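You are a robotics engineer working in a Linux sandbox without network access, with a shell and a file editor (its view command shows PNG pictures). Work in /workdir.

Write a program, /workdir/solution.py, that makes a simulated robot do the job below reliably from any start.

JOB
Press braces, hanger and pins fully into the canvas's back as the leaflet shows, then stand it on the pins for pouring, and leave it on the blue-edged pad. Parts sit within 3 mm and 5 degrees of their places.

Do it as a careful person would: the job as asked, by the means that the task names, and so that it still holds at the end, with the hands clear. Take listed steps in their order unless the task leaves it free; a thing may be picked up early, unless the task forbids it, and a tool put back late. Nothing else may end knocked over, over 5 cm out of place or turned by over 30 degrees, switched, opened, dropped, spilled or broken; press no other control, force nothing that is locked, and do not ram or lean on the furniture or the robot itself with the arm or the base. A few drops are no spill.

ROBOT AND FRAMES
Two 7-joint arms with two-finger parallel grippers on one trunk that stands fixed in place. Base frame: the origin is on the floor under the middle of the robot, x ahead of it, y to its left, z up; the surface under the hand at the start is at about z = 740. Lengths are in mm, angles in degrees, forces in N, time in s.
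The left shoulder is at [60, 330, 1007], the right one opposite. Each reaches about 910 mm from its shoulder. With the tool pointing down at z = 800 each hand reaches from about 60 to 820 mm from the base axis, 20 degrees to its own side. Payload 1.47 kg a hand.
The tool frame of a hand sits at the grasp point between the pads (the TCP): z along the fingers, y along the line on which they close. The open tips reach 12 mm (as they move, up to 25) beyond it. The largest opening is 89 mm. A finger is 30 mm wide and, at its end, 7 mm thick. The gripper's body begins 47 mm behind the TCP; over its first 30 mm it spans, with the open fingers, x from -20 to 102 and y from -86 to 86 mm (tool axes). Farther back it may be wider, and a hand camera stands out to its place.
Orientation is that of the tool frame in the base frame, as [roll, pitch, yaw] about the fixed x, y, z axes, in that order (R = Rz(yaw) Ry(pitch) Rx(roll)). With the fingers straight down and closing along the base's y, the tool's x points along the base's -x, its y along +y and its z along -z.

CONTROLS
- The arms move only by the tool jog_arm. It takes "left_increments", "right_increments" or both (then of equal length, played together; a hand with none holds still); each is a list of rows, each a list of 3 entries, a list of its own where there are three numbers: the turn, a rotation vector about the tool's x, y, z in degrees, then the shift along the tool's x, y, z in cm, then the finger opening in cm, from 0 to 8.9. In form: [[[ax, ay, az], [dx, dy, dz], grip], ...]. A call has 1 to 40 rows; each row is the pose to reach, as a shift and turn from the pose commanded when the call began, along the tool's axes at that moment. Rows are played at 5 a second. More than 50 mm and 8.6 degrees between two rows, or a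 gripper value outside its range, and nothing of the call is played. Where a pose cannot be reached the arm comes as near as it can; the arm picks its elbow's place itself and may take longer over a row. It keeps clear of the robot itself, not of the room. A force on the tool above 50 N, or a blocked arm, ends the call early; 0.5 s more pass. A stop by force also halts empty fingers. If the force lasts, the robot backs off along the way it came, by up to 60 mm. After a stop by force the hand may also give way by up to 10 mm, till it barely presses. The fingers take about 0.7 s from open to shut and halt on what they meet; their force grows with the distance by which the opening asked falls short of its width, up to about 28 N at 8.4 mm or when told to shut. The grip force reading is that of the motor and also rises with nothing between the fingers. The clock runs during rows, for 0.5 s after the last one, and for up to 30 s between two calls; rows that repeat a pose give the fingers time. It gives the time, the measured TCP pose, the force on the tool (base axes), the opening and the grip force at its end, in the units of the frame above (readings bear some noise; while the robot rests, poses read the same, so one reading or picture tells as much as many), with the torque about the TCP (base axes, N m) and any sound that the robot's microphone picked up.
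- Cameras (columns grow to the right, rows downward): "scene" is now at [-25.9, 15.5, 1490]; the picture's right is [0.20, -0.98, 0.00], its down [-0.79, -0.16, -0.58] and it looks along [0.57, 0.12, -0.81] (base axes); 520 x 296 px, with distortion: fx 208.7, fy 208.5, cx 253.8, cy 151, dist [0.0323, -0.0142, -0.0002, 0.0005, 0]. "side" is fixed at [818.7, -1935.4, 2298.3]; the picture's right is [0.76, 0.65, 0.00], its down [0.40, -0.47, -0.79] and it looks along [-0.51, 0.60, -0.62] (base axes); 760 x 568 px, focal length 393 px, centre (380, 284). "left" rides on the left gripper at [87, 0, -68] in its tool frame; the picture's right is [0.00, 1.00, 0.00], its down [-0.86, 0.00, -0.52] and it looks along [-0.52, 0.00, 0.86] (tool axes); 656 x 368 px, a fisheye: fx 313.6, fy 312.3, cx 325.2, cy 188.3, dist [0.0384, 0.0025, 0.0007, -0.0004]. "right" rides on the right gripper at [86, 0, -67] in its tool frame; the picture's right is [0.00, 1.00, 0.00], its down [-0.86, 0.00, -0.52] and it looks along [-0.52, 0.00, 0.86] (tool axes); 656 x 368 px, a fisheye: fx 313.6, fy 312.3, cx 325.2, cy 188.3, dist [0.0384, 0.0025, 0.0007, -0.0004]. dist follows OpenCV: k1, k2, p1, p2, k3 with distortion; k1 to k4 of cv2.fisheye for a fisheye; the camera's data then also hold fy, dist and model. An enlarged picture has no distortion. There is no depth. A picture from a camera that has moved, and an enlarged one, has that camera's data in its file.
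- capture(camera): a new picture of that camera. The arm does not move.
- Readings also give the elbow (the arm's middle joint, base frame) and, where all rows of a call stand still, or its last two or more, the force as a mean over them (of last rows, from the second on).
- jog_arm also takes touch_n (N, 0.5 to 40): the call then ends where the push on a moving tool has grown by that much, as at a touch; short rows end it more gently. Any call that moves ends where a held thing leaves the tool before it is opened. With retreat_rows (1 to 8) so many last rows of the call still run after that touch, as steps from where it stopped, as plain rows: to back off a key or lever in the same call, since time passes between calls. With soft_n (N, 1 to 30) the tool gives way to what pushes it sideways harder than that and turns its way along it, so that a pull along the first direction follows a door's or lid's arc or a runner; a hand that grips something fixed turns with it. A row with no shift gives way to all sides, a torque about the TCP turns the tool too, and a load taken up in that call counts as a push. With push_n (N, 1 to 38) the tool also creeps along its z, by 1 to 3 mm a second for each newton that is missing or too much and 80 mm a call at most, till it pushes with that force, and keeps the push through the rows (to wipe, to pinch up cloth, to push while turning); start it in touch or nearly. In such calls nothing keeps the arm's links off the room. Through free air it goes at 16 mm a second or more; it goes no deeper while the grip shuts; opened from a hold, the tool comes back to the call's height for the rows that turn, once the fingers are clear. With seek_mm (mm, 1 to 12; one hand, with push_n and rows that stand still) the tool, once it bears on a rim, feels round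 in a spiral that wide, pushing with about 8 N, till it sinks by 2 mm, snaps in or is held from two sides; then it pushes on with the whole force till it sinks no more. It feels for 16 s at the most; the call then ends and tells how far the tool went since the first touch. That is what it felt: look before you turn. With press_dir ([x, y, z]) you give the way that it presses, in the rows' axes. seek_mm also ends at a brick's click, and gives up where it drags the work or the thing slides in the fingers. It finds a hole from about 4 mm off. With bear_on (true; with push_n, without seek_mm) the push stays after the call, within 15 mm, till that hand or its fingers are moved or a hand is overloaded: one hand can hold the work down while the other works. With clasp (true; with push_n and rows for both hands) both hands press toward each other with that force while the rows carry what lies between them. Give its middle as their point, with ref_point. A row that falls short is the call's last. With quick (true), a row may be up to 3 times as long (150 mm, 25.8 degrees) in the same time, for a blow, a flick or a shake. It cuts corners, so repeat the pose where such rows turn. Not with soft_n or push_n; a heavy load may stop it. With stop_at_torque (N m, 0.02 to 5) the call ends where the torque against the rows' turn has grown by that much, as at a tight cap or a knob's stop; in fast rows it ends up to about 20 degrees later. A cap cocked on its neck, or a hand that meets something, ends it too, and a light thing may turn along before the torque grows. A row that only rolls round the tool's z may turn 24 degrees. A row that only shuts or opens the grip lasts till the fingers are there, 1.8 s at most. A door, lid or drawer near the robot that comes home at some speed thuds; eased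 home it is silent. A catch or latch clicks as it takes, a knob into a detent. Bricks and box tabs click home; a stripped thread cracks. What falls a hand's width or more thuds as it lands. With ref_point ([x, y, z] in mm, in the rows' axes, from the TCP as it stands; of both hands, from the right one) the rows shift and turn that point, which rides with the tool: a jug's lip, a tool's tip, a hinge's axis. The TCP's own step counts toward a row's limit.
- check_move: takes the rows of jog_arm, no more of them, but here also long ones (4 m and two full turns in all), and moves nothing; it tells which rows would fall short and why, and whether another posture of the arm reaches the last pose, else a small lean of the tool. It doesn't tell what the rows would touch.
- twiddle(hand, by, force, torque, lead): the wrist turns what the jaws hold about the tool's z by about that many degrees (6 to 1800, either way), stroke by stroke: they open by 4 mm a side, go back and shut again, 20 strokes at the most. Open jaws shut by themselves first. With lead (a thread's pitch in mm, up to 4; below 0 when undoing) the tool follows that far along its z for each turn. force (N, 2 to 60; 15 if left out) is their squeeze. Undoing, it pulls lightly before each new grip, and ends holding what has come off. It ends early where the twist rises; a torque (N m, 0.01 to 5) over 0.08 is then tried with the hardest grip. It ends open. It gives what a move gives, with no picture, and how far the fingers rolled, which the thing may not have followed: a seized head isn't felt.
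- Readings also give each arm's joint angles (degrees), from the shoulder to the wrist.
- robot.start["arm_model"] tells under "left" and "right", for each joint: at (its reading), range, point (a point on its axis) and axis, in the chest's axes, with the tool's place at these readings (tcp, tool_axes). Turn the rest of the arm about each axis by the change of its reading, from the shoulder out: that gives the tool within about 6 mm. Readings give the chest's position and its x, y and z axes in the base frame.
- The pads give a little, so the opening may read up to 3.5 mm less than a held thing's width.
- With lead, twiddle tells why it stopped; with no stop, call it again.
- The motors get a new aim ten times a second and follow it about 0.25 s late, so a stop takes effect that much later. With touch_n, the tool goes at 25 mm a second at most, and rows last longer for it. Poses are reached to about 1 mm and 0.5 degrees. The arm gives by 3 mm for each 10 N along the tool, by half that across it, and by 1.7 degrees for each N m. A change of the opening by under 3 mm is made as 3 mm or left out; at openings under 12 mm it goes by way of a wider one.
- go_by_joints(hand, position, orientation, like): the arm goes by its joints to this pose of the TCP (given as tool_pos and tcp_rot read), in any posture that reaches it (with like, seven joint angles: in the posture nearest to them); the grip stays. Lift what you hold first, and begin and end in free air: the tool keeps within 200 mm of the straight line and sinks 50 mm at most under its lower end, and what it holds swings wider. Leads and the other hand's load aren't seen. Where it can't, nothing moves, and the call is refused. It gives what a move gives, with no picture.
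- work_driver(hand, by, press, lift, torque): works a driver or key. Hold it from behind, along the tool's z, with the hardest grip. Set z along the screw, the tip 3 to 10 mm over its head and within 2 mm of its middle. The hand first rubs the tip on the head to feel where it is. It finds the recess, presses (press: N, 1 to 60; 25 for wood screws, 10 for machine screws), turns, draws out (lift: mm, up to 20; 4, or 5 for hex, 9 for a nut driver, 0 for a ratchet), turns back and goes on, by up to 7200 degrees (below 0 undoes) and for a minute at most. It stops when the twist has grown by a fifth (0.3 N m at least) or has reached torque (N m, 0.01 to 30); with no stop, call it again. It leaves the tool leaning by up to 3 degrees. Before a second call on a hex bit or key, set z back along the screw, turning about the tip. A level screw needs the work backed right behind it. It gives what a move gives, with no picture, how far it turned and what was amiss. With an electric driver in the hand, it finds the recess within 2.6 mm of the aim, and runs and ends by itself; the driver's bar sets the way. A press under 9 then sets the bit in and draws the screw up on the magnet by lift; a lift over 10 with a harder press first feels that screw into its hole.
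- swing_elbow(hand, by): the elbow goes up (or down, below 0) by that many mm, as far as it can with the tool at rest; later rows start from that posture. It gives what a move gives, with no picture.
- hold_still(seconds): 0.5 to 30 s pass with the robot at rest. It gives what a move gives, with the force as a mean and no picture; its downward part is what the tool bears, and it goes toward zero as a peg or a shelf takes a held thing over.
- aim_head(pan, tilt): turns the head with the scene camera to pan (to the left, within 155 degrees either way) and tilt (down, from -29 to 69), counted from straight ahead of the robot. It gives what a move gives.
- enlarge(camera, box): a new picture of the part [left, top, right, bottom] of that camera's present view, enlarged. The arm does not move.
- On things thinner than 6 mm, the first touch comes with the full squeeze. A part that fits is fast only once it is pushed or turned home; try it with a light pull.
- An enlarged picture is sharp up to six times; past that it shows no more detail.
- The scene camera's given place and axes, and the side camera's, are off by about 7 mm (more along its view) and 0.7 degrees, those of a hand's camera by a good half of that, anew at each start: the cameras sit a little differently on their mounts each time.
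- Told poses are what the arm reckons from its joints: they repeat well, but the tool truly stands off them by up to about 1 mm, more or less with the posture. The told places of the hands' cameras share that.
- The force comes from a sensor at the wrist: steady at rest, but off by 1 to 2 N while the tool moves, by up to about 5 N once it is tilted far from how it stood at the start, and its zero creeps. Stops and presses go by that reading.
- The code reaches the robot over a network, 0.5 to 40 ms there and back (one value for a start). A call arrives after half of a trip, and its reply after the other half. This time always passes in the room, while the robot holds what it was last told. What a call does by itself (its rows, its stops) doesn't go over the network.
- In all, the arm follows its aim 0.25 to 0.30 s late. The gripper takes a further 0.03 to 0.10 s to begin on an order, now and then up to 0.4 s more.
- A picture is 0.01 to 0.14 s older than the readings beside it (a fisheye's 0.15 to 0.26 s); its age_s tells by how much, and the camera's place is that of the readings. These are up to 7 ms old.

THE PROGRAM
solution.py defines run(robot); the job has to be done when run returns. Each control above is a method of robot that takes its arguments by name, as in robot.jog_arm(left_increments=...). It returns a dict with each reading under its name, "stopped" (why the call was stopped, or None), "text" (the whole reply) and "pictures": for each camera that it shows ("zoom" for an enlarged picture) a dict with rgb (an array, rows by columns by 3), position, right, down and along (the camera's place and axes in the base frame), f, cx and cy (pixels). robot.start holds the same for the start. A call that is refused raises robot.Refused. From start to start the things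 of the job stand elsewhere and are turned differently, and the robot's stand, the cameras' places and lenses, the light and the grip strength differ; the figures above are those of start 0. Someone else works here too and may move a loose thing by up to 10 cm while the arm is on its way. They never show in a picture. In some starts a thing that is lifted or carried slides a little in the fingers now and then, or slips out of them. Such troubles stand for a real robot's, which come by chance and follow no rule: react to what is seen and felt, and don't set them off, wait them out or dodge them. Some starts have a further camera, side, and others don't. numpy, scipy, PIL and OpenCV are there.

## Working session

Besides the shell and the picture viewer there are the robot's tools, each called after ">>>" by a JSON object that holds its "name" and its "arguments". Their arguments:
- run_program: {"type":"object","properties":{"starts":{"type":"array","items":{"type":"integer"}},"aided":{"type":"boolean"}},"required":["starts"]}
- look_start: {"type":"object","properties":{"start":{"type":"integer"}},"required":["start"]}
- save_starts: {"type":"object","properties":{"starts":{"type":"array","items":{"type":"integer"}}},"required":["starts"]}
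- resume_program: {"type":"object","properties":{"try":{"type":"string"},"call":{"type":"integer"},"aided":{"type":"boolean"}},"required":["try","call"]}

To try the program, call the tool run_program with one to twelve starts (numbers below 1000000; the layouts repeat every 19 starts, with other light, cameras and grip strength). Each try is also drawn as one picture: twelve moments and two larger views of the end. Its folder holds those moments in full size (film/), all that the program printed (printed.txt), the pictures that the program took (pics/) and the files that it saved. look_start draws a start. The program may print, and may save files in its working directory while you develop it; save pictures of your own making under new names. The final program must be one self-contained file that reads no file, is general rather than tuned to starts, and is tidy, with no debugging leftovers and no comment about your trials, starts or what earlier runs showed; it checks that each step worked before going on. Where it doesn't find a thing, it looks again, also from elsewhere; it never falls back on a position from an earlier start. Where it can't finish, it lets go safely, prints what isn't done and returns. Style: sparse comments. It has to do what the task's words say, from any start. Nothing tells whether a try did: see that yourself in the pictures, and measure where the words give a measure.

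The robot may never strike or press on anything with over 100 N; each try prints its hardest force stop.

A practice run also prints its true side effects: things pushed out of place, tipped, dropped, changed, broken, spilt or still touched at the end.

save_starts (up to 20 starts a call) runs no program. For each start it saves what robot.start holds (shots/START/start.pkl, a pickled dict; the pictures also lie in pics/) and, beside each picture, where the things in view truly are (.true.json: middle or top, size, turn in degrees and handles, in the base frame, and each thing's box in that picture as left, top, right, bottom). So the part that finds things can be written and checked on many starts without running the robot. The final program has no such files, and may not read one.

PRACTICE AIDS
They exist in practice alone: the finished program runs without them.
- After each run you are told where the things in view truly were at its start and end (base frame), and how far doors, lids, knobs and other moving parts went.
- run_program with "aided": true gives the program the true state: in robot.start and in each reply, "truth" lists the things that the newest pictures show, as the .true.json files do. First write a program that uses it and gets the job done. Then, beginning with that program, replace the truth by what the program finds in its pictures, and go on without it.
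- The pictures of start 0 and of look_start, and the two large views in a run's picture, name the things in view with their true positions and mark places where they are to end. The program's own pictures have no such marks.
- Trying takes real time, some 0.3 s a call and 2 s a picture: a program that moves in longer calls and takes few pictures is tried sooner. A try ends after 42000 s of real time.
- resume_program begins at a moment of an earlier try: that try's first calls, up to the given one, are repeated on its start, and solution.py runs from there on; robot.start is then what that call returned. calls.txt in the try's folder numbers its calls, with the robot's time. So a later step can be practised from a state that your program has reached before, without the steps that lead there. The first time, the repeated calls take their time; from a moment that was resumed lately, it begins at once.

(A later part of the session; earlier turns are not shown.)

```bash
cd /workdir && wc -l src/*.py && cat src/a_base.py src/b_picture.py src/c_arm.py
```

```text
  112 src/a_base.py
   59 src/b_picture.py
  433 src/c_arm.py
  151 src/d_outline.py
  153 src/e_sight.py
  121 src/e_sight_pin.py
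  222 src/f_bench.py
   93 src/g_canvas.py
  130 src/g_press.py
   87 src/h_brace.py
  167 src/i_hanger.py
  151 src/j_pins.py
  152 src/k_flip.py
   46 src/l_run.py
 2077 total
"""Fit braces, hanger and pins to a pouring canvas and stand it on its pins on the pad."""
from collections import namedtuple
from contextlib import suppress
from functools import lru_cache
from itertools import product

import cv2
import numpy as np
from scipy.optimize import least_squares
from scipy.spatial.transform import Rotation

TABLE = 740.0
PAD = np.array([195.0, 240.0])
PAD_BORDER = 36.0

# The canvas's frame: origin in the middle of its back, x along it, y toward the hanger, z out of the back.
CANVAS = np.array([177.8, 139.7])
THICK = 18.0
BAR = 38.0
BACK = TABLE + THICK
PIN_HOLES = np.array([[158.8, 120.6, 0], [-158.8, 120.6, 0], [-158.8, -120.6, 0], [158.8, -120.6, 0]])
HANGER_HOLES = np.array([[19.0, 125.9, 0], [-19.0, 125.9, 0]])

X, Y, Z = np.eye(3)


class Trouble(Exception):
    """A step did not work out."""


def turn(axis, degrees):
    return Rotation.from_rotvec(np.asarray(axis, float) * degrees, degrees=True).as_matrix()


def turned(vector):
    return Rotation.from_rotvec(vector, degrees=True).as_matrix()


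def turn_vector(R):
    return Rotation.from_matrix(R).as_rotvec(degrees=True)


def norm(v):
    return float(np.linalg.norm(v))


def unit(v):
    return np.asarray(v, float) / norm(v)


def heading(degrees):
    return turn(Z, degrees)[:, 0]


def bearing(v):
    return float(np.degrees(np.arctan2(v[1], v[0])))


def wrap(degrees, period=360.0):
    return (degrees + period / 2) % period - period / 2


class Pose:
    def __init__(self, p=(0, 0, 0), R=np.eye(3)):
        self.p, self.R = np.array(p, float), np.array(R, float)

    def __matmul__(self, other):
        return Pose(self.p + self.R @ other.p, self.R @ other.R)

    def __call__(self, points):
        return np.asarray(points, float) @ self.R.T + self.p

    def inv(self):
        return Pose(-self.R.T @ self.p, self.R.T)

    def moved(self, shift):
        return Pose(self.p + shift, self.R)

    def swung(self, R, about):
        return Pose(about + R @ (self.p - about), R @ self.R)

    def toward(self, other, share):
        return Pose(self.p + share * (other.p - self.p), self.R @ turned(share * turn_vector(self.R.T @ other.R)))

    def apart(self, other):
        return norm(other.p - self.p), norm(turn_vector(self.R.T @ other.R))

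    @property
    def yaw(self):
        return bearing(self.R[:, 0])

    def __repr__(self):  #DBG
        return '<%s %s>' % (np.round(self.p, 1), np.round(Rotation.from_matrix(self.R).as_euler('xyz', degrees=True), 1))  #DBG


def flat(x, y, z, yaw):
    return Pose((x, y, z), turn(Z, yaw))


def tool_axes(azimuth, lean=0.0):
    """Fingers down with the camera toward the azimuth; a lean swings the fingers toward the camera's side."""
    return turn(Z, azimuth) @ turn(Y, -lean) @ np.diag([1.0, -1.0, -1.0])


Box = namedtuple('Box', 'pose half')


def box_distance(box, points):
    d = np.abs((points - box.pose.p) @ box.pose.R) - box.half
    return np.linalg.norm(np.maximum(d, 0), axis=-1) + np.minimum(d.max(-1), 0)


class Picture:
    """An enlarged picture, which is free of distortion, with its camera's pose."""

    def __init__(self, data, correction=Pose()):
        u, _, vt = np.linalg.svd(np.array([data['right'], data['down'], data['along']], float).T)
        self.told = Pose(data['position'], u @ vt)
        self.camera = self.told @ correction
        self.f, self.centre = data['f'], np.array([data['cx'], data['cy']]) - 0.5
        self.rgb = np.asarray(data['rgb'], np.float32)
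        self.hidden = np.zeros(self.rgb.shape[:2], np.uint8)

    def project(self, points):
        q = (np.asarray(points, float) - self.camera.p) @ self.camera.R
        return q[..., :2] / np.maximum(q[..., 2:], 1.0) * self.f + self.centre

    def rays(self, uv):
        xy = (np.asarray(uv, float) - self.centre) / self.f
        return np.concatenate([xy, np.ones(xy.shape[:-1] + (1,))], -1) @ self.camera.R.T

    def on_level(self, uv, z):
        d = self.rays(uv)
        return self.camera.p + d * (z - self.camera.p[2]) / d[..., 2:]

    def hide(self, points):
        uv = np.clip(self.project(points), -5000, 5000).astype(np.int32)
        cv2.fillConvexPoly(self.hidden, cv2.convexHull(uv), 1)

    def shows(self, uv):
        h, w = self.hidden.shape
        u, v = np.round(np.clip(uv[..., 0], -1, w)).astype(int), np.round(np.clip(uv[..., 1], -1, h)).astype(int)
        inside = (u > 0) & (v > 0) & (u < w - 1) & (v < h - 1)
        return inside & (self.hidden[np.clip(v, 0, h - 1), np.clip(u, 0, w - 1)] == 0)

    def sample(self, uv, image=None):
        uv = uv.astype(np.float32)
        return cv2.remap(self.rgb if image is None else image, uv[..., 0], uv[..., 1], cv2.INTER_LINEAR,
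                         borderMode=cv2.BORDER_REPLICATE)

    def plan_view(self, grid):
        """The colours at a grid's points, and where the picture shows them."""
        uv = self.project(grid.points)
        step = grid.step * self.f / norm(grid.pose.p - self.camera.p)
        image = cv2.GaussianBlur(self.rgb, (0, 0), 0.4 * step) if step > 1.5 else self.rgb
        return self.sample(uv, image), self.shows(uv)


class Grid:
    """Points on a plane; columns run along the pose's x, rows along its y."""

    def __init__(self, pose, half, step):
        self.pose, self.step = pose, step
        self.count = np.ceil(np.broadcast_to(half, 2) / step).astype(int)
        self.x, self.y = np.meshgrid(*(np.arange(-n, n + 1) * step for n in self.count))
        self.points = pose(np.stack([self.x, self.y, 0 * self.x], -1))

    def at(self, column, row):
        return self.pose(np.append((np.array([column, row]) - self.count) * self.step, 0))


class Chain:
    """An arm's kinematics, for many postures at once."""

    def __init__(self, model, chest):
        self.rest, self.range = np.array(model['at']), np.array(model['range'])
        self.points = chest(model['point'])
        self.axes = np.array([unit(chest.R @ a) for a in model['axis']])
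        self.tool = chest @ Pose(model['tcp'], np.array(model['tool_axes']).T)
        self.cross = np.array([np.cross(np.eye(3), a) for a in self.axes])

    def forward(self, q):
        a = np.radians(q - self.rest)[..., None, None]
        R, t = np.tile(np.eye(3), (len(q), 1, 1)), np.zeros((len(q), 3))
        points, axes = np.empty((2, len(q), 7, 3))
        for j, K in enumerate(self.cross):
            points[:, j], axes[:, j] = R @ self.points[j] + t, R @ self.axes[j]
            R = R @ (np.eye(3) + np.sin(a[:, j]) * K + (1 - np.cos(a[:, j])) * (K @ K))
            t = points[:, j] - R @ self.points[j]
        return R @ self.tool.p + t, R @ self.tool.R, points, axes

    def use(self, q):
        return (q - self.range.mean(1)) / (np.ptp(self.range, axis=1) / 2)

    def solve(self, p, R, q, rounds):
        for k in range(rounds + 1):
            p_now, R_now, points, axes = self.forward(q)
            miss = np.hstack([(p - p_now) / 300, Rotation.from_matrix(R @ R_now.transpose(0, 2, 1)).as_rotvec()])
            if k == rounds:
                return q, 300 * np.linalg.norm(miss, axis=1)
            Jt = np.concatenate([np.cross(axes, p_now[:, None] - points) / 300, axes], 2)
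            J, u = Jt.transpose(0, 2, 1), self.use(q)
            ease = -(np.array([0, 0, 0.25, 0, 0.08, 0, 0]) * u + 0.3 * u ** 7)[..., None] * (k < rounds - 5)
            step = (ease + Jt @ np.linalg.solve(J @ Jt + 1e-3 * np.eye(6), miss[..., None] - J @ ease))[..., 0]
            step *= np.minimum(1, 0.4 / (np.abs(step).max(1, keepdims=True) + 1e-9))
            q = np.clip(q + np.degrees(step), self.range[:, 0] + 8, self.range[:, 1] - 8)

    def strain(self, q):
        u = self.use(q)
        elbow = np.maximum(0, np.abs(q[:, 3] - 104) - 48) / 12
        return 3 * (u ** 8).sum(1) + 2 * u[:, 2] ** 2 + 0.5 * u[:, 4] ** 2 + elbow ** 2


OPEN = 89.0
MOUNT = Pose((86.5, 0, -67.5), np.array([[0, 1, 0], [-0.8566, 0, -0.516], [-0.516, 0, 0.8566]]).T)


def tip(gap):
    """How far the fingertips reach beyond the TCP."""
    return float(np.sqrt(54.7 ** 2 - (gap / 2 - 9.5) ** 2)) - 30.0


@lru_cache(maxsize=64)
def finger_balls(gap):
    g, t = gap / 2, tip(gap)
    balls = [(x, g + 3.5, t - z, 3.5) for x in (-11.5, -4, 4, 11.5) for z in (3.5, 10)]
    balls += [(x, g + 6.3, t - z, 6.3) for x in (-9, 0, 9) for z in (19, 30, 42)]
    return np.array([(x, s * y, z, r) for x, y, z, r in balls for s in (1, -1)])


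def body_balls(gap):
    balls = [(0, gap / 2 + 14, tip(gap) - 50, 14), (0, 49 + 0.3 * gap, -48 - 0.2 * gap, 12), (0, 27, -64, 26),
             (0, 20, -95, 33), (0, 14, -130, 38), (-46, 10, -92, 16), (-46, 10, -110, 16), (90, 5, -83, 19),
             (55, 0, -110, 8), (0, 10, -165, 42), (0, 0, -205, 45)]
    return np.array([(x, s * y, z, r) for x, y, z, r in balls for s in (1, -1)])


def placed(balls, p, R):
    return p[:, None] + balls[:, :3] @ R.transpose(0, 2, 1)


def clearance(points, radii, boxes):
    least = (points[..., 2] - TABLE - radii).min(-1)
    for box in boxes:
        least = np.minimum(least, (box_distance(box, points) - radii).min(-1))
    return least


def finger_room(poses, gap, boxes):
    """How far the fingers stay from the boxes at each pose."""
    balls = finger_balls(gap)
    points = placed(balls, np.array([t.p for t in poses]), np.array([t.R for t in poses]))
    return np.min([np.full(len(poses), 99.0)] + [(box_distance(b, points) - balls[:, 3]).min(1) for b in boxes], 0)


def chosen(things, skip=()):
    """The boxes of all things but those whose names begin in one of these ways."""
    return [box for name, box in things.items() if not name.startswith(skip)]


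Load = namedtuple('Load', 'name width put_back')
Plan = namedtuple('Plan', 'number posture cost')


class Hand:
    SAFE = TABLE + 130

    def __init__(self, robot, side, things, readings):
        self.robot, self.side, self.things, self.readings = robot, side, things, readings
        self.sign = 1 if side == 'left' else -1
        start = robot.start
        self.chain = Chain(start['arm_model'][side], Pose(start['chest position'], np.array(start['chest axes']).T))
        self.shoulder = self.chain.points[0]
        self.lens = start['pictures'][side]
        self.correction = Pose()
        self.opening = min(self.gap, OPEN)
        self.settled = True
        self.other = self.load = None
        self.refused = []
        self.rest = Pose(self.shoulder + (240, self.sign * 170, 0), tool_axes(self.sign * 35))
        things[side + ' column'] = Box(Pose(self.shoulder - 100 * Z), np.array([70, 70, 170]))

    def read(self, name):
        return np.array(self.readings[self.side + '_' + name], float)

    @property
    def pose(self):
        return Pose(self.read('tool_pos'), Rotation.from_euler('xyz', self.read('tcp_rot'), degrees=True).as_matrix())

    @property
    def joints(self):
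        return self.read('joint angles')

    @property
    def gap(self):
        return float(self.read('finger_gap'))

    @property
    def force(self):
        return self.read('force')

    @property
    def mount(self):
        return MOUNT @ self.correction

    def call(self, name, **arguments):
        reply = getattr(self.robot, name)(**arguments)
        self.readings.update(reply)
        self.settled = name == 'hold_still'
        self.readings['snaps'] += 'snap' in str(reply.get('heard'))
        if self.load and (self.gap < self.load.width - 4 or 'left the tool' in str(reply['stopped'])):
            load, self.load = self.load, None
            self.wait(1.5)
            self.load = load._replace(width=self.gap) if self.holding else None
            raise Trouble('the %s slipped in the fingers' % load.name)
        return reply

    def wait(self, seconds=0.5):
        return self.call('hold_still', seconds=seconds)

    def rows(self, poses, gaps, **options):
        here = self.pose.inv()
        steps = [here @ pose for pose in poses]
        rows = [[turn_vector(s.R).tolist(), (s.p / 10).tolist(), float(np.clip(g, 0, OPEN)) / 10]
                for s, g in zip(steps, gaps)]
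        self.opening = gaps[-1]
        return self.call('jog_arm', **{self.side + '_increments': rows}, **options)

    def move(self, *poses, gap=None, speed=200.0, spin=35.0, **options):
        """Along straight lines through the poses; speeds per second. Tells why it was stopped, if it was."""
        path, last = [], self.pose
        for pose in poses:
            length, angle = last.apart(pose)
            n = max(1, int(np.ceil(5 * max(length / speed, angle / spin))))
            path += [last.toward(pose, (k + 1) / n) for k in range(n)]
            last = pose
        gap = self.opening if gap is None else gap
        calls = -(-len(path) // 40)
        size = -(-len(path) // calls)
        for k in range(0, len(path), size):
            part = path[k:k + size]
            stopped = self.rows(part, [gap] * len(part), **options)['stopped']
            if stopped:
                return stopped
            if self.pose.apart(part[-1])[0] > 1.5:
                self.wait()
        return None

    def go(self, *poses, **options):
        """A move through free air that has to arrive."""
        stopped = self.move(*poses, **options)
        if not stopped and self.pose.apart(poses[-1])[0] > 2.5:
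            stopped = self.move(poses[-1], **options)
        length, angle = self.pose.apart(poses[-1])
        if stopped or length > 5 or angle > 3:
            raise Trouble('the %s hand did not get to its place (%s)' % (self.side, stopped or 'out of reach'))

    def settle(self, pose, tries=3):
        """Closes in on a pose as finely as the arm can."""
        for _ in range(tries):
            length, angle = self.pose.apart(pose)
            if length < 0.35 and angle < 0.2:
                return
            self.move(pose)

    def feel(self, pose, force=6.0):
        """Slowly toward a pose, until something is touched; tells how far short it stopped."""
        self.move(pose, speed=25, spin=10, touch_n=force)
        return norm(pose.p - self.pose.p)

    def push(self, force, poses, way=-Z, **options):
        """Bears along a way with a force while passing the poses."""
        return self.rows(poses, [self.opening] * len(poses), push_n=force, press_dir=(way @ self.pose.R).tolist(), **options)

    def ease_off(self):
        """Takes back the way by which the arm has given under a downward push."""
        self.shift((0.6 * max(0, self.force[2]) + 3) * (Z + 0.35 * heading(bearing(self.pose.p - self.shoulder))), speed=60)

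    def shift(self, by, **options):
        return self.move(self.pose.moved(by), **options)

    def grip(self, gap, slowly=False):
        n = int(np.clip(abs(gap - self.gap) / 3, 1, 25)) if slowly else 1
        gaps = list(np.linspace(self.gap, gap, n + 1)[1:]) + [gap] * 2
        self.load = None
        self.rows([self.pose] * len(gaps), gaps)

    def take(self, name, width, put_back):
        """Shuts the fingers on a thing, and notes how to put it back if the step fails."""
        self.grip(0, slowly=True)
        if abs(self.gap - width) > 3.5:
            raise Trouble('the %s was missed' % name)
        self.load = Load(name, self.gap, put_back)

    def release(self, lift):
        self.grip(min(OPEN, self.gap + 13), slowly=True)
        self.go(self.pose.moved(lift * Z), speed=80)

    def let_go(self):
        """Sets down whatever the hand holds and draws it back."""
        try:
            if self.load:
                self.load.put_back()
        except Trouble:
            self.load = None
            if self.holding:
                self.feel(Pose(np.append(self.pose.p[:2], TABLE + 20), self.pose.R), 4)
        if self.holding:
            self.grip(min(OPEN, self.gap + 13), slowly=True)
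        if not self.parked:
            self.move(self.pose @ Pose(-50 * Z), speed=80)
            self.rise()

    @property
    def holding(self):
        return self.opening == 0 and self.gap > 3

    def clear_view(self):
        if not self.holding and self.gap < OPEN - 3:
            self.grip(OPEN)

    def room(self, q, gap, boxes, fingers=False):
        """The least distance of hand and forearm from the table and the boxes, for each posture."""
        p, R, joints, _ = self.chain.forward(q)
        balls = np.vstack([body_balls(gap), finger_balls(gap)]) if fingers else body_balls(gap)
        forearm = np.stack([joints[:, 4] + s * (joints[:, 3] - joints[:, 4]) for s in (0, 0.25, 0.5, 1)], 1)
        return clearance(np.hstack([placed(balls, p, R), forearm]), np.append(balls[:, 3], [55] * 4), boxes)

    def limbs(self):
        """Boxes round the gripper, the wrist, the forearm and the upper arm."""
        joints = self.chain.forward(self.joints[None])[2][0]
        boxes = [Box(self.pose @ Pose((0, 0, -z)), np.array(half)) for z, half in ((10, (16, 60, 35)), (130, (45, 65, 90)))]
        for a, b in ((joints[3], joints[4]), (joints[0], joints[2])):
            along = unit(b - a)
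            aside = unit(np.cross(along, Z + 1e-3 * X))
            pose = Pose((a + b) / 2, np.array([along, aside, np.cross(along, aside)]).T)
            boxes.append(Box(pose, np.array([norm(b - a) / 2 + 50, 50, 50])))
        return boxes

    def near_refused(self, q):
        return np.any([np.abs(q - posture).max(1) < 15 for posture in self.refused] + [np.zeros(len(q))], 0)

    def plan(self, ways, costs=None, gap=None, skip=(), fingers=False):
        """The best of several ways, each a list of poses to pass, with the posture to begin it in; None if there is none."""
        costs = np.zeros(len(ways)) if costs is None else np.array(costs, float)
        gap = self.opening if gap is None else gap
        boxes = chosen(self.things, skip)
        seeds = []
        for way in ways:
            out = -self.sign * bearing(way[0].p - self.shoulder)
            seeds += [self.joints] + [(out, 30, 0, 100, a, b, c) for a, b in ((0, 50), (0, -40), (90, 60), (-90, 60))
                                      for c in (-100, 100)]
        each = len(seeds) // len(ways)
        which, q = np.repeat(np.arange(len(ways)), each), np.array(seeds, float)
        worst, first = np.zeros(len(q)), q
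        for k in range(len(ways[0])):
            p, R = np.array([w[k].p for w in ways])[which], np.array([w[k].R for w in ways])[which]
            before = q
            q, miss = self.chain.solve(p, R, q, 16 if k else 30)
            room = self.room(q, gap, boxes, fingers)
            worst = np.maximum(worst, self.chain.strain(q) + np.maximum(0, 20 - room) / 6 + 3 * self.near_refused(q))
            good = (miss < 2) & (room > 2) & (q[:, 3] > 36) & (q[:, 3] < 170)
            if k:
                good &= np.abs(q - before).max(1) < 30 + 1.5 * max(w[k - 1].apart(w[k])[1] for w in ways)
            if not good.any():
                return None
            which, q, worst, first = which[good], q[good], worst[good], (first if k else q)[good]
        total = worst + costs[which] + np.abs(first - self.joints).max(1) / 200
        return Plan(int(which[total.argmin()]), first[total.argmin()], total.min())

    def by_joints(self, q):
        """Along a straight line of the joints, in short legs so that the tool keeps to the foreseen path."""
        start = self.joints
        legs = int(np.ceil(np.max(np.abs(q - start) / (45, 45, 60, 60, 70, 60, 150))))
        for k in range(1, legs + 1):
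            like = start + (q - start) * k / legs
            p, R = (a[0] for a in self.chain.forward(like[None])[:2])
            try:
                reply = self.call('go_by_joints', hand=self.side, position=p.tolist(), like=like.tolist(),
                                  orientation=Rotation.from_matrix(R).as_euler('xyz', degrees=True).tolist())
            except self.robot.Refused:
                self.refused.append(like)
                return False
            if reply['stopped']:
                raise Trouble('the %s arm was stopped on its way' % self.side)
        return True

    def crowding(self, *postures):
        """By how much a route through the postures comes nearer to things than it should."""
        q = np.vstack([np.linspace(a, b, 20) for a, b in zip(postures, postures[1:])])
        room = self.room(q, self.opening, chosen(self.things) + self.other.limbs(), fingers=True)
        gone = np.append(0, np.linalg.norm(np.diff(self.chain.forward(q)[0], axis=0), axis=1).cumsum())
        wanted = np.minimum(45, np.minimum(room[0] + 0.15 * gone, room[-1] + 0.15 * (gone[-1] - gone)) - 3)
        if room.min() < min(8, room[0] - 4, room[-1] - 4):
            return np.inf
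        return max(0, (wanted - room).max()) + 25 * self.near_refused(q).any()

    def raised(self, q, height):
        p, R = self.chain.forward(q[None])[:2]
        for back in (0, 30, 60, 100):
            aim = p + Z * max(0, height - p[0, 2]) - back * heading(bearing(p[0] - self.shoulder))
            high, miss = self.chain.solve(aim, R, q[None], 16)
            if miss[0] < 2:
                return high[0], Pose(aim[0], R[0])
        return q, Pose(p[0], R[0])

    def rise(self, height=None):
        height = height or self.SAFE
        if self.pose.p[2] < height - 5:
            self.move(self.raised(self.joints, height)[1])

    def routes(self, q):
        """Postures to pass on the way to another, the plainest routes first."""
        start, above = self.joints, self.raised(q, self.SAFE)[0]
        yield [above]
        for height in (70, 170, 290):
            yield [self.raised(start, self.SAFE + height)[0], self.raised(q, self.SAFE + height)[0]]
        chance = np.random.default_rng(0)
        for spread in np.linspace(10, 45, 150):
            via = start + chance.uniform(0, 0.7) * (above - start) + chance.normal(0, spread, 7)
            yield [np.clip(via, self.chain.range[:, 0] + 25, self.chain.range[:, 1] - 25), above]

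    def travel(self, pose, q):
        """To a pose in free air, in the planned posture."""
        if np.abs(q - self.joints).max() < 25 and not self.crowding(self.joints, q):
            return self.go(pose)
        for _ in range(4):
            self.rise()
            least, best = np.inf, None
            for route in self.routes(q):
                crowding = self.crowding(self.joints, *route, q)
                if crowding < least:
                    least, best = crowding, route
                if not crowding:
                    break
            if least: dbg('crowded route', least)  #DBG
            if best is None:
                self.refused.append(q)
                break
            if all(self.by_joints(posture) for posture in best):
                return self.go(pose)
        raise Trouble('the %s arm finds no way' % self.side)

    def begin(self, ways, costs=None, **options):
        """Plans, and travels to the first pose of the best way; tells that way's number."""
        found = self.plan(ways, costs, **options)
        if found is None:
            raise Trouble('the %s hand cannot reach there' % self.side)
        self.travel(ways[found.number][0], found.posture)
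        return found.number

    @property
    def parked(self):
        return self.pose.apart(self.rest)[0] < 20

    def park(self):
        if not self.parked:
            self.begin([[self.rest]])

    def viewpoint(self, target, distance, azimuth, slant=0.0, off=0.0):
        """The tool pose whose camera sees the target from a distance, slanting toward the azimuth from straight down.

        off turns the camera further, so that the target lies that far from the picture's middle, away from the fingers.
        """
        R = tool_axes(azimuth, 31.06 + slant - off)
        sight = turn(Z, azimuth) @ turn(Y, -slant) @ -Z
        return Pose(target - distance * sight - R @ self.mount.p, R)

    def visit(self, target, distance, slants=(0, 15, 30, 45), off=10.0):
        """Brings the camera over the target, as nearly straight above it as can be."""
        out = bearing(target - self.shoulder)
        options = [(a, s) for a in (0, -30, 30, -60, 60, -100, 100) for s in slants]
        self.begin([[self.viewpoint(target, distance, out + a, s, off)] for a, s in options],
                   [abs(a) / 100 + abs(s - slants[0]) / 5 for a, s in options], fingers=True)

    def look(self, points, margin=0.0):
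        """An enlarged picture of the points and a margin round them, with the fingers marked as hidden."""
        if not self.settled:
            self.wait()
        q = (self.pose @ self.mount).inv()(np.atleast_2d(points))
        r = np.hypot(q[:, 0], q[:, 1]) + 1e-9
        angle = np.arctan2(r, q[:, 2])
        lens = self.lens
        uv = q[:, :2] * (lens['f'] * angle * (1 + lens['dist'][0] * angle ** 2) / r)[:, None] + (lens['cx'], lens['cy'])
        spare = lens['f'] * margin / np.linalg.norm(q, axis=1).min()
        size = np.array(lens['rgb'].shape[1::-1])
        low, high = np.clip(uv.min(0) - spare, (60, 0), size - 60), np.clip(uv.max(0) + spare, 60, size - (60, 0))
        half = np.minimum(np.maximum((high - low) / 2, 52), size / 2)
        middle = np.clip((low + high) / 2, half, size - half)
        box = np.round(np.concatenate([middle - half, middle + half])).astype(int).tolist()
        data = self.robot.enlarge(camera=self.side, box=box)['pictures']['zoom']
        picture = Picture(dict(data, position=self.pose(MOUNT.p)), self.correction)
        self.hide_fingers(picture)
        return picture

    def hide_fingers(self, picture):
        g, t = self.gap / 2, tip(self.gap)
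        e = 1.5 if norm(self.correction.p) else 7.0
        for s in (1, -1):
            for ys, zs in (((g - e, g + 7 + e), (t + e, t - 15)), ((g - e, g + 13 + e), (t - 12 + e, t - 45)),
                           ((min(g, 8) - e, g + 45), (t - 38 + e, -75))):
                picture.hide(self.pose([(x, s * y, z) for x in (-16 - e, 16 + e) for y in ys for z in zs]))
```

```bash
cd /workdir && cat src/d_outline.py src/e_sight.py src/e_sight_pin.py
```

```text
def loop(corners, z=0.0):
    points = [(x, y, z) for x, y in corners]
    return list(zip(points, points[1:] + points[:1]))


def rectangle(a, b, z=0.0, x=0.0, y=0.0):
    return loop([(x + a, y + b), (x - a, y + b), (x - a, y - b), (x + a, y - b)], z)


def corners(half):
    return np.array([(x, y, z) for x in (1, -1) for y in (1, -1) for z in (1, -1)]) * half


def along_edges(edges, step):
    """Points spread along the edges, and the edges' directions there."""
    points, directions = [], []
    for a, b in np.array(edges, float):
        n = max(1, round(norm(b - a) / step))
        points += [a + (b - a) * (k + 0.5) / n for k in range(n)]
        directions += [unit(b - a)] * n
    return np.array(points), np.array(directions)


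def edge_field(pictures, grid, faint):
    """The direction of the edges in a plan view, as a vector of twice the angle and of a length up to one."""
    total, seen = 0, 0
    for picture in pictures:
        rgb, shown = picture.plan_view(grid)
        level = cv2.GaussianBlur(np.log(rgb + 12), (0, 0), 0.7)
        gx, gy = (cv2.Sobel(level, -1, dx, 1 - dx, scale=1 / 8) for dx in (1, 0))
        field = cv2.GaussianBlur(np.dstack([(gy * gy - gx * gx).sum(2), -2 * (gx * gy).sum(2)]), (0, 0), 0.6)
        shown = cv2.erode(shown.astype(np.uint8), np.ones((5, 5)))[..., None]
        total = total + shown * field / (np.linalg.norm(field, axis=2, keepdims=True) + 3 * faint ** 2)
        seen = seen + shown
    return (total / np.maximum(seen, 1)).astype(np.float32)


def match(image, grid, template, yaws, count, apart):
    """The best places of a template, which is a function of the yaw, in a plan view: (score, pose), best first."""
    best, best_yaw = np.full(image.shape[:2], -9.0), np.zeros(image.shape[:2])
    for yaw in yaws:
        pattern = template(yaw).astype(np.float32)
        n = len(pattern) // 2
        score = cv2.matchTemplate(cv2.copyMakeBorder(image, n, n, n, n, cv2.BORDER_CONSTANT), pattern, cv2.TM_CCORR)
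        best_yaw[score > best] = yaw
        best = np.maximum(best, score)
    found = []
    for _ in range(count):
        row, column = np.unravel_index(best.argmax(), best.shape)
        found.append((best[row, column], Pose(grid.at(column, row), grid.pose.R @ turn(Z, best_yaw[row, column]))))
        cv2.circle(best, (int(column), int(row)), int(apart / grid.step), -9.0, -1)
    return found


def search(pictures, grid, edges, yaws, count=1, apart=20.0, faint=0.03, absent=()):
    """Where a flat outline lies in the grid's plane; the absent edges count against a place."""
    points, directions = along_edges(list(edges) + list(absent), grid.step / 2)
    present = len(along_edges(edges, grid.step / 2)[0])
    weights = np.where(np.arange(len(points)) < present, 1, -1)[:, None] / present
    n = int(np.linalg.norm(points[:, :2], axis=1).max() / grid.step) + 2

    def template(yaw):
        at = np.round(points @ turn(Z, yaw).T / grid.step).astype(int) + n
        angle = 2 * (np.arctan2(directions[:, 1], directions[:, 0]) + np.radians(yaw))
        pattern = np.zeros((2 * n + 1, 2 * n + 1, 2))
        np.add.at(pattern, (at[:, 1], at[:, 0]), np.stack([np.cos(angle), np.sin(angle)], 1) * weights)
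        return pattern

    return match(edge_field(pictures, grid, faint), grid, template, yaws, count, apart)


def search_patch(image, grid, inside, around, radius, yaws, count=1, apart=20.0):
    """Where a plan view is higher inside a shape than around it; both are tests on x and y."""
    near = Grid(Pose(), radius, grid.step)

    def template(yaw):
        x, y, _ = np.moveaxis(near.points @ turn(Z, yaw), -1, 0)
        plus, minus = inside(x, y), around(x, y) & ~inside(x, y)
        return plus / plus.sum() - minus / minus.sum()

    return match(image.astype(np.float32), grid, template, yaws, count, apart)


def within(a, b):
    return lambda x, y: (np.abs(x) < a) & (np.abs(y) < b)


def nudged(pose, by):
    """Shifted and turned in its own axes."""
    return pose @ Pose(by[:3], turned(by[3:]))


def edges_near(picture, points, directions, reach, faint):
    """For points on an outline: which are shown, the edge found near each, its normal, the scale and its strength."""
    uv = picture.project(points)
    tangent = picture.project(points + directions) - uv
    tangent /= np.linalg.norm(tangent, axis=1, keepdims=True) + 1e-9
    normal = tangent[:, ::-1] * (1, -1)
    scale = picture.f / np.linalg.norm(points - picture.camera.p, axis=1)
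    span = max(2.5, reach * np.median(scale))
    offsets = np.arange(-np.ceil(2 * span) - 4, np.ceil(2 * span) + 5) / 2
    probes = uv[:, None] + offsets[:, None] * normal[:, None]
    shown = picture.shows(probes).all(1)
    level = sum(picture.sample(probes + s * tangent[:, None]) for s in (-2, -1, 0, 1, 2)) / 5
    level /= level.mean(1, keepdims=True) + 12
    slope = np.linalg.norm(level[:, 4:] + level[:, 3:-1] - level[:, 1:-3] - level[:, :-4], axis=2) / 3
    offsets = offsets[2:-2]
    left, middle, right = slope[:, :-2], slope[:, 1:-1], slope[:, 2:]
    worth = (middle >= left) * (middle > right) * np.sqrt(middle) * np.exp(-(offsets[1:-1] / span) ** 2)
    pick = np.arange(len(uv)), worth.argmax(1)
    fine = 0.25 * (left - right)[pick] / np.minimum((left - 2 * middle + right)[pick], -1e-9)
    strength = (worth[pick] > 0) * middle[pick] ** 2 / (middle[pick] ** 2 + 3 * faint ** 2)
    return shown, uv + (offsets[1:-1][pick[1]] + np.clip(fine, -0.5, 0.5))[:, None] * normal, normal, scale, strength


LEVEL, FIXED = (20, 20, 0.01, 0.01, 0.01, 20), (0.01,) * 6


def fit_outline(pictures, pose, edges, reaches=(4, 2, 1), doubt=LEVEL, step=3.0, faint=0.02):
    """Moves an outline onto the pictures' edges, each way as freely as the doubt says.

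    Tells the pose, and the share of the outline in view that lies on an edge.
    """
    points, directions = along_edges(edges, step)
    doubt, by, share = np.array(doubt, float), np.zeros(6), 0.0
    for reach in reaches:
        now = nudged(pose, by)
        found = [edges_near(p, now(points), directions @ now.R.T, reach, faint) for p in pictures]
        weight = np.concatenate([strength[shown] for shown, _, _, _, strength in found])
        if len(weight) < 8:
            return pose, 0.0

        def misses(by):
            at = nudged(pose, by)(points)
            return np.concatenate([(((p.project(at) - uv) * normal).sum(1) / scale)[shown]
                                   for p, (shown, uv, normal, scale, _) in zip(pictures, found)])

        for _ in range(5):
            miss = misses(by)
            J = np.stack([misses(by + 0.01 * d) - miss for d in np.eye(6)], 1) / 0.01
            w = weight / (1 + (3 * miss / reach) ** 2) / reach ** 2
            by = by - np.linalg.solve(J.T * w @ J + np.diag(doubt ** -2), J.T * w @ miss + by / doubt ** 2)
        share = float(np.mean(weight * np.exp(-(1.5 * misses(by) / reach) ** 2)))
    return nudged(pose, by), share


def refit(pictures, pose, edges, shifts, *arguments):
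    """The best of several fits, begun from the pose shifted in its own axes."""
    return max((fit_outline(pictures, pose @ Pose(shift), edges, *arguments) for shift in shifts), key=lambda fit: fit[1])


FRAME = rectangle(*CANVAS) + rectangle(*(CANVAS - BAR))
POCKETS = [edge for yaw, inner, end in ((0, 139.8, 153.8), (90, 101.7, 115.4), (180, 139.8, 153.8), (270, 101.7, 115.4))
           for edge in flat(0, 0, 0, yaw)(loop([(inner, 12.85), (end, 12.85), (end, -12.85), (inner, -12.85)])[:3])]
RINGS = np.vstack([PIN_HOLES, HANGER_HOLES])
PAD_EDGES = rectangle(*PAD) + rectangle(*(PAD - PAD_BORDER))

# The leaflet leans back from its foot; its largest black drawing is this far along and up the sheet.
SHEET = Pose(R=turn(X, 62))
SHEET_HALF = np.array([210.0, 150.0])
DRAWING, DRAWING_HALF = np.array([123.5, 66.0, 0.0]), np.array([66.5, 52.0])


def brightness(rgb):
    return np.log(rgb.mean(-1) + 8)


def find_pad(picture):
    grid = Grid(flat(600, 50, TABLE, 0), (400, 500), 5)
    rgb, shown = picture.plan_view(grid)
    blue = np.log(rgb[..., 2] + 12) - np.log(rgb[..., 0] + 12)
    outer, inner = within(*PAD), within(*(PAD - PAD_BORDER))
    return search_patch(np.clip(blue - np.median(blue[shown]), 0, 0.5) * shown, grid,
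                        lambda x, y: outer(x, y) & ~inner(x, y), within(*(PAD + 30)), 350, range(0, 180, 3))[0]


def find_leaflet(picture, pad):
    """The pose of the leaflet's foot, which stands behind the pad."""
    grid = Grid(flat(pad.p[0] + 215, pad.p[1], TABLE, -90) @ SHEET @ Pose((0, 70, 0)), (480, 160), 4)
    rgb, shown = picture.plan_view(grid)
    score, drawing = search_patch(-brightness(rgb), grid, within(*DRAWING_HALF), within(*(DRAWING_HALF + 16)), 90, [0])[0]
    middle = picture.on_level(picture.project(drawing.p), TABLE + SHEET(DRAWING)[2])
    edges = SHEET(rectangle(*SHEET_HALF, y=SHEET_HALF[1]) + 3 * rectangle(*DRAWING_HALF, 0, *DRAWING[:2]))
    starts = [Pose(middle - turn(Z, yaw) @ SHEET(DRAWING), turn(Z, yaw)) for yaw in range(-110, -65, 5)]
    foot, _ = max((fit_outline([picture], s, edges, (14, 8, 5), step=10) for s in starts), key=lambda fit: fit[1])
    return foot if score > 0.5 else None


def back_up(picture, canvas):
    """Whether the canvas shows its wooden bars."""
    rgb = picture.sample(picture.project(canvas(along_edges(rectangle(*(CANVAS - BAR / 2)), 20)[0]))[None])[0] + 8
    dbg('back up', np.median(rgb[:, 0] / rgb[:, 2]))  #DBG
    return np.median(rgb[:, 0] / rgb[:, 2]) > 1.4


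def find_ring(picture, place, reach):
    """Where in the picture the dark ring round a hole of the canvas is."""
    grid, spot = Grid(Pose(place), reach + 6.5, 0.25), Grid(Pose(), 6.5, 0.25)
    rgb, shown = picture.plan_view(grid)
    if shown.mean() < 0.5:
        return None
    radius, pixel = np.hypot(spot.x, spot.y), norm(place - picture.camera.p) / picture.f
    ring = np.where(radius < 3.55, np.clip(1.5 * pixel - 0.3, 0, 0.75), radius < 4.95)
    pattern = cv2.GaussianBlur(-ring.astype(np.float32), (0, 0), max(2, 3 * pixel))
    score = cv2.matchTemplate(np.ascontiguousarray(rgb[..., 0]), pattern, cv2.TM_CCOEFF_NORMED)
    row, column = np.unravel_index(score.argmax(), score.shape)
    inside = 0 < row < len(score) - 1 and 0 < column < len(score) - 1
    if score.max() < 0.6 or not inside or not shown[row:row + len(ring), column:column + len(ring)].all():
        return None
    lines = score[row, column - 1:column + 2], score[row - 1:row + 2, column]
    fine = [0.5 * (a - c) / min(a - 2 * b + c, -1e-9) for a, b, c in lines]
    return picture.project(grid.at(*(spot.count + (column, row) + fine)))


def find_rings(picture, canvas, reach, rings):
    found = [(picture, ring, find_ring(picture, canvas(ring), reach)) for ring in rings]
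    return [f for f in found if f[2] is not None]


def fit_rings(sights, canvas):
    def misses(by):
        pose = canvas @ flat(by[0], by[1], 0, by[2])
        return np.concatenate([(p.on_level(uv, BACK) - pose(ring))[:2] for p, ring, uv in sights] + [by / (50, 50, 1)])

    by = least_squares(misses, np.zeros(3), loss='soft_l1', f_scale=0.4).x
    return canvas @ flat(by[0], by[1], 0, by[2])


def fit_camera(sights, canvas):
    """How a hand's camera sits off its told place, and where the canvas is, from rings seen from several sides."""
    def misses(by):
        pose = canvas @ flat(by[6], by[7], 0, by[8])
        for picture, _, _ in sights:
            picture.camera = nudged(picture.told, by[:6])
        return np.concatenate([(p.on_level(uv, BACK) - pose(ring))[:2] for p, ring, uv in sights] +
                              [by[:3] / 12, by[3:6] / 1.5])

    by = least_squares(misses, np.zeros(9), loss='soft_l1', f_scale=0.5).x
    by = least_squares(misses, by, loss='cauchy', f_scale=0.7).x
    agreeing = (np.linalg.norm(misses(by)[:-6].reshape(-1, 2), axis=1) < 1.2).sum()
    return nudged(Pose(), by[:6]), canvas @ flat(by[6], by[7], 0, by[8]), agreeing


# A brace's frame: origin in the middle of its upper face, x along it.
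Brace = namedtuple('Brace', 'name half seat')
LONG = Brace('long brace', np.array([153.5, 12.5, 5.0]), Pose())
SHORT = Brace('short brace', np.array([115.0, 12.5, 5.0]), flat(0, 0, 0, 90))


def brace_edges(brace):
    edges = rectangle(*brace.half[:2])
    return edges + 3 * edges[1::2]


def woodiness(rgb):
    return np.log(np.maximum(rgb[..., 0] - rgb[..., 2], 0) + 25)


def find_brace(picture, brace, grid):
    """The brace's pose, and how well the faintest of its sides and ends shows."""
    a, b, _ = brace.half
    rgb, shown = picture.plan_view(grid)
    table, yaws = np.median(woodiness(rgb)[shown]), np.arange(0, 180, 1.5)
    beyond = [((s * (a + 6), y, 0), (s * (a + 46), y, 0)) for s in (1, -1) for y in (b, -b)]
    found = search([picture], grid, brace_edges(brace), yaws, 4, 12, absent=beyond)
    found += search_patch((woodiness(rgb) - table) * shown, grid, within(a, b), within(a + 30, b + 8), a + 35, yaws, 3, 12)
    fits = []
    for _, pose in found:
        pose, _ = fit_outline([picture], pose, brace_edges(brace), (8, 4, 2, 1), (8, 5, 10, 0.01, 0.01, 3))
        ends = [Grid(pose @ Pose((x, 0, 0)), (8, 8), 2) for x in (a - 12, 12 - a, a + 12, -a - 12)]
        level = [woodiness(picture.plan_view(g)[0]).mean() for g in ends]
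        wooden = min(level[:2]) > table + 0.1 and min(np.subtract(level[:2], level[2:])) > -0.15
        fits.append((pose, wooden * min(fit_outline([picture], pose, [e], (1.2,), FIXED, 2)[1] for e in rectangle(a, b))))
    dbg(brace.name, [(round(s, 2), p.p.round().tolist()) for p, s in fits])  #DBG
    return max(fits, key=lambda fit: fit[1])


# The hanger's frame: origin in the middle of its back, x along it, y toward its teeth, z away from its prongs.
HANGER = np.array([24.5, 6.0, 8.0])
PRONG = 8.0
HANGER_SEAT = flat(0, HANGER_HOLES[0, 1], HANGER[2], 180)
ON_SIDE = Pose(-Z * HANGER[1], turn(X, 90))
SIDE_EDGES = loop([(24.5, 0), (24.5, 8), (14.5, 8), (14.5, 1.5), (-14.5, 1.5), (-14.5, 8), (-24.5, 8), (-24.5, 0)])
PRONG_EDGES = [((x + side, 9.5, -6), (x + side, 14.5, -6)) for x in (19, -19) for side in (1.25, -1.25)]
NOT_HANGER = [((-13, 8, 0), (13, 8, 0))] + [((s * 27, y, 0), (s * 37, y, 0)) for s in (1, -1) for y in (0, 8)]
BLOCK = np.array([55.0, 90.0, 10.0])


def find_hangers(pictures, area):
    """Likely places of the hanger lying on its side, as poses of the side that is up."""
    grid = Grid(area.pose.moved(Z * 2 * HANGER[1]), area.half, 1.0)
    found = [pose for p in pictures for _, pose in search([p], grid, SIDE_EDGES, range(0, 360, 6), 3, 25, absent=NOT_HANGER)]
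    fits = [fit_outline(pictures, pose, SIDE_EDGES + PRONG_EDGES, (1.5, 1), (2, 2, 0.01, 0.01, 0.01, 4), 1.5) for pose in found]
    fits.sort(key=lambda fit: -fit[1])
    dbg('hangers', [(p.p.round().tolist(), round(s, 2)) for p, s in fits])  #DBG
    return [pose for k, (pose, _) in enumerate(fits) if all(norm(pose.p - p.p) > 15 for p, _ in fits[:k])]


def find_block(pictures, area):
    grid = Grid(area.pose.moved(Z * 2 * BLOCK[2]), area.half, 2.5)
    score, pose = search(pictures, grid, rectangle(*BLOCK[:2]), range(0, 180, 2))[0]
    return fit_outline(pictures, pose, rectangle(*BLOCK[:2]))[0] if score > 0.6 else None


# A pin's frame: origin under its flange, z toward its head. The profile gives radius and height.
PIN_PROFILE = np.array([(0, 0), (9.1, 0), (9.1, 3.05), (5.95, 5.85), (6.4, 21.8), (10.8, 26.8), (11.2, 31.0),
                        (10.5, 31.75), (0, 31.75)])
PIN_HEIGHT, NEEDLE = 31.75, 11.2


def redness(rgb):
    red = (rgb[..., 0] - 2 * rgb[..., 1] + rgb[..., 2]) / (rgb[..., 0] + rgb[..., 1] + 25)
    return red - np.median(red[red < 0.2])


def off_pin(points):
    """How far points in a pin's frame lie outside its body."""
    q = np.stack([np.hypot(points[..., 0], points[..., 1]), points[..., 2]], -1)[..., None, :]
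    a, step = PIN_PROFILE[:-1], np.diff(PIN_PROFILE, axis=0)
    share = np.clip(((q - a) * step).sum(-1) / (step ** 2).sum(1), 0, 1)
    distance = np.linalg.norm(q - a - share[..., None] * step, axis=-1).min(-1)
    inside = q[..., 0, 0] < np.interp(q[..., 0, 1], PIN_PROFILE[1:-1, 1], PIN_PROFILE[1:-1, 0], left=-1, right=-1)
    return np.where(inside, -distance, distance)


@lru_cache(maxsize=8)
def red_rims(picture, glint):
    """The rims of red things, and where these are not just the borders of a glint of that many pixels."""
    red = (cv2.GaussianBlur(redness(picture.rgb), (0, 0), 1.0) > 0.11).astype(np.uint8)
    whole = cv2.morphologyEx(red, cv2.MORPH_CLOSE, cv2.getStructuringElement(cv2.MORPH_ELLIPSE, (glint, glint)))
    outside = cv2.dilate(1 - whole, np.ones((3, 3)))
    return cv2.findContours(red, cv2.RETR_EXTERNAL, cv2.CHAIN_APPROX_NONE)[0], outside


def red_rays(picture, place, radius, count):
    """Lines of sight along the rims of red things near a place."""
    scale = picture.f / norm(place - picture.camera.p)
    rims, outside = red_rims(picture, 2 * int(1.2 * scale) + 1)
    rims = [r[:, 0] for r in rims if len(r) > 25 * scale]
    if not rims:
        return np.zeros((0, 3))
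    uv = np.vstack(rims)
    tangent = np.vstack([np.roll(r, -3, 0) - np.roll(r, 3, 0) for r in rims]) + 1e-6
    near = np.linalg.norm(uv - picture.project(place), axis=1) < radius * scale
    keep = np.flatnonzero(near * outside[uv[:, 1], uv[:, 0]] * picture.shows(uv))
    if not len(keep):
        return np.zeros((0, 3))
    keep = keep[::-(-len(keep) // count)]
    uv, tangent = uv[keep], tangent[keep]
    outward = tangent[:, ::-1] * (-1, 1) / np.linalg.norm(tangent, axis=1, keepdims=True)
    span = np.clip(0.6 * scale, 2.5, 4)
    offsets = np.linspace(-span, span, 17)
    probes = uv[:, None] + offsets[:, None] * outward[:, None]
    rgb = picture.sample(probes)
    contrast = rgb[:, :1] - rgb[:, -1:]
    share = np.clip(((rgb - rgb[:, -1:]) * contrast).sum(2) / ((contrast ** 2).sum(2) + 1e-6), 0, 1)
    rays = picture.rays(uv + (span * 17 / 16 * (2 * share.mean(1) - 1))[:, None] * outward)[picture.shows(probes).all(1)]
    return rays / np.linalg.norm(rays, axis=1, keepdims=True)


def pin_misses(pin, eyes, rays):
    """By how much each line of sight misses the pin's rim."""
    eyes, rays = pin.inv()(eyes), rays @ pin.R
    depth = ((Z * PIN_HEIGHT / 2 - eyes) * rays).sum(1)
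    for span in (20, 2.5, 0.3):
        depths = depth[:, None] + np.linspace(-span, span, 17)
        off = off_pin(eyes[:, None] + depths[..., None] * rays[:, None])
        depth = depths[np.arange(len(rays)), off.argmin(1)]
    return off.min(1), eyes + depth[:, None] * rays


def fit_pin(pictures, start, doubt, count=130):
    """Fits a pin to the red rims in the pictures; tells its pose, and the share of those rims that it explains."""
    rays = [red_rays(p, pin_middle(start), 28, count) for p in pictures]
    eyes = np.vstack([np.tile(p.camera.p, (len(r), 1)) for p, r in zip(pictures, rays)])
    rays, doubt, by = np.vstack(rays), np.array(doubt, float), np.zeros(6)
    if len(rays) < 15:
        return start, 0.0

    def pose(by):
        return nudged(Pose(pin_middle(start), start.R), by) @ Pose(-Z * PIN_HEIGHT / 2)

    for reach in (6, 5, 4, 3, 2, 1.5, 1, 1, 0.7, 0.7, 0.5, 0.5):
        miss, touch = pin_misses(pose(by), eyes, rays)
        touch = pose(by)(touch)
        J = (off_pin(np.array([pose(by + 0.05 * d).inv()(touch) for d in np.eye(6)])) - miss).T / 0.05
        w = 1 / (1 + (miss / reach) ** 2) ** 2 / reach ** 2
        by = by - np.linalg.solve(J.T * w @ J + np.diag(doubt ** -2), J.T * w @ miss + by / doubt ** 2)
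    miss = pin_misses(pose(by), eyes, rays)[0]
    return pose(by), float(np.mean(np.exp(-(miss / 0.8) ** 2) - (miss < -1.5)))


def lying_pin(middle, yaw, tilt=86.0):
    """A pin with its head toward the yaw."""
    return Pose(middle, turn(Z, yaw) @ turn(Y, tilt)) @ Pose(-Z * PIN_HEIGHT / 2)


def pin_middle(pin):
    return pin(Z * PIN_HEIGHT / 2)


def find_pins(pictures, area):
    """The pins that lie or stand in an area, which has to be in at least two of the pictures."""
    grid = Grid(area.pose.moved(Z * 11), area.half, 2.0)
    spots = []
    for picture in pictures:
        rgb, shown = picture.plan_view(grid)
        red = np.clip(redness(rgb) / 0.3, 0, 1) * shown
        found = search_patch(red, grid, within(15, 7), within(20, 14), 26, range(0, 180, 15), 7, 17)
        spots += [(score, pose, picture) for score, pose in found if score > 0.35]
    pins = []
    for _, pose, picture in sorted(spots, key=lambda spot: -spot[0]):
        uv = picture.project(pose.p)
        if any(norm(picture.project(pin_middle(pin)) - uv) < 13 * picture.f / norm(pose.p - picture.camera.p) for pin in pins):
            continue
        starts = [lying_pin(picture.on_level(uv, TABLE + z), pose.yaw + a, tilt)
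                  for z, tilt in ((11, 86), (22, 100)) for a in (0, 180)]
        starts.append(lying_pin(picture.on_level(uv, TABLE + 38), 0, 0))
        pin, share = max((fit_pin(pictures, s, (10, 10, 10, 25, 25, 0.01), count=50) for s in starts), key=lambda fit: fit[1])
        dbg('pin', pin_middle(pin), bearing(pin.R[:, 2]), np.degrees(np.arccos(pin.R[2, 2])), share)  #DBG
        if share > 0.25 and all(norm(pin_middle(pin) - pin_middle(p)) > 13 for p in pins):
            pins.append(pin)
    return pins
```

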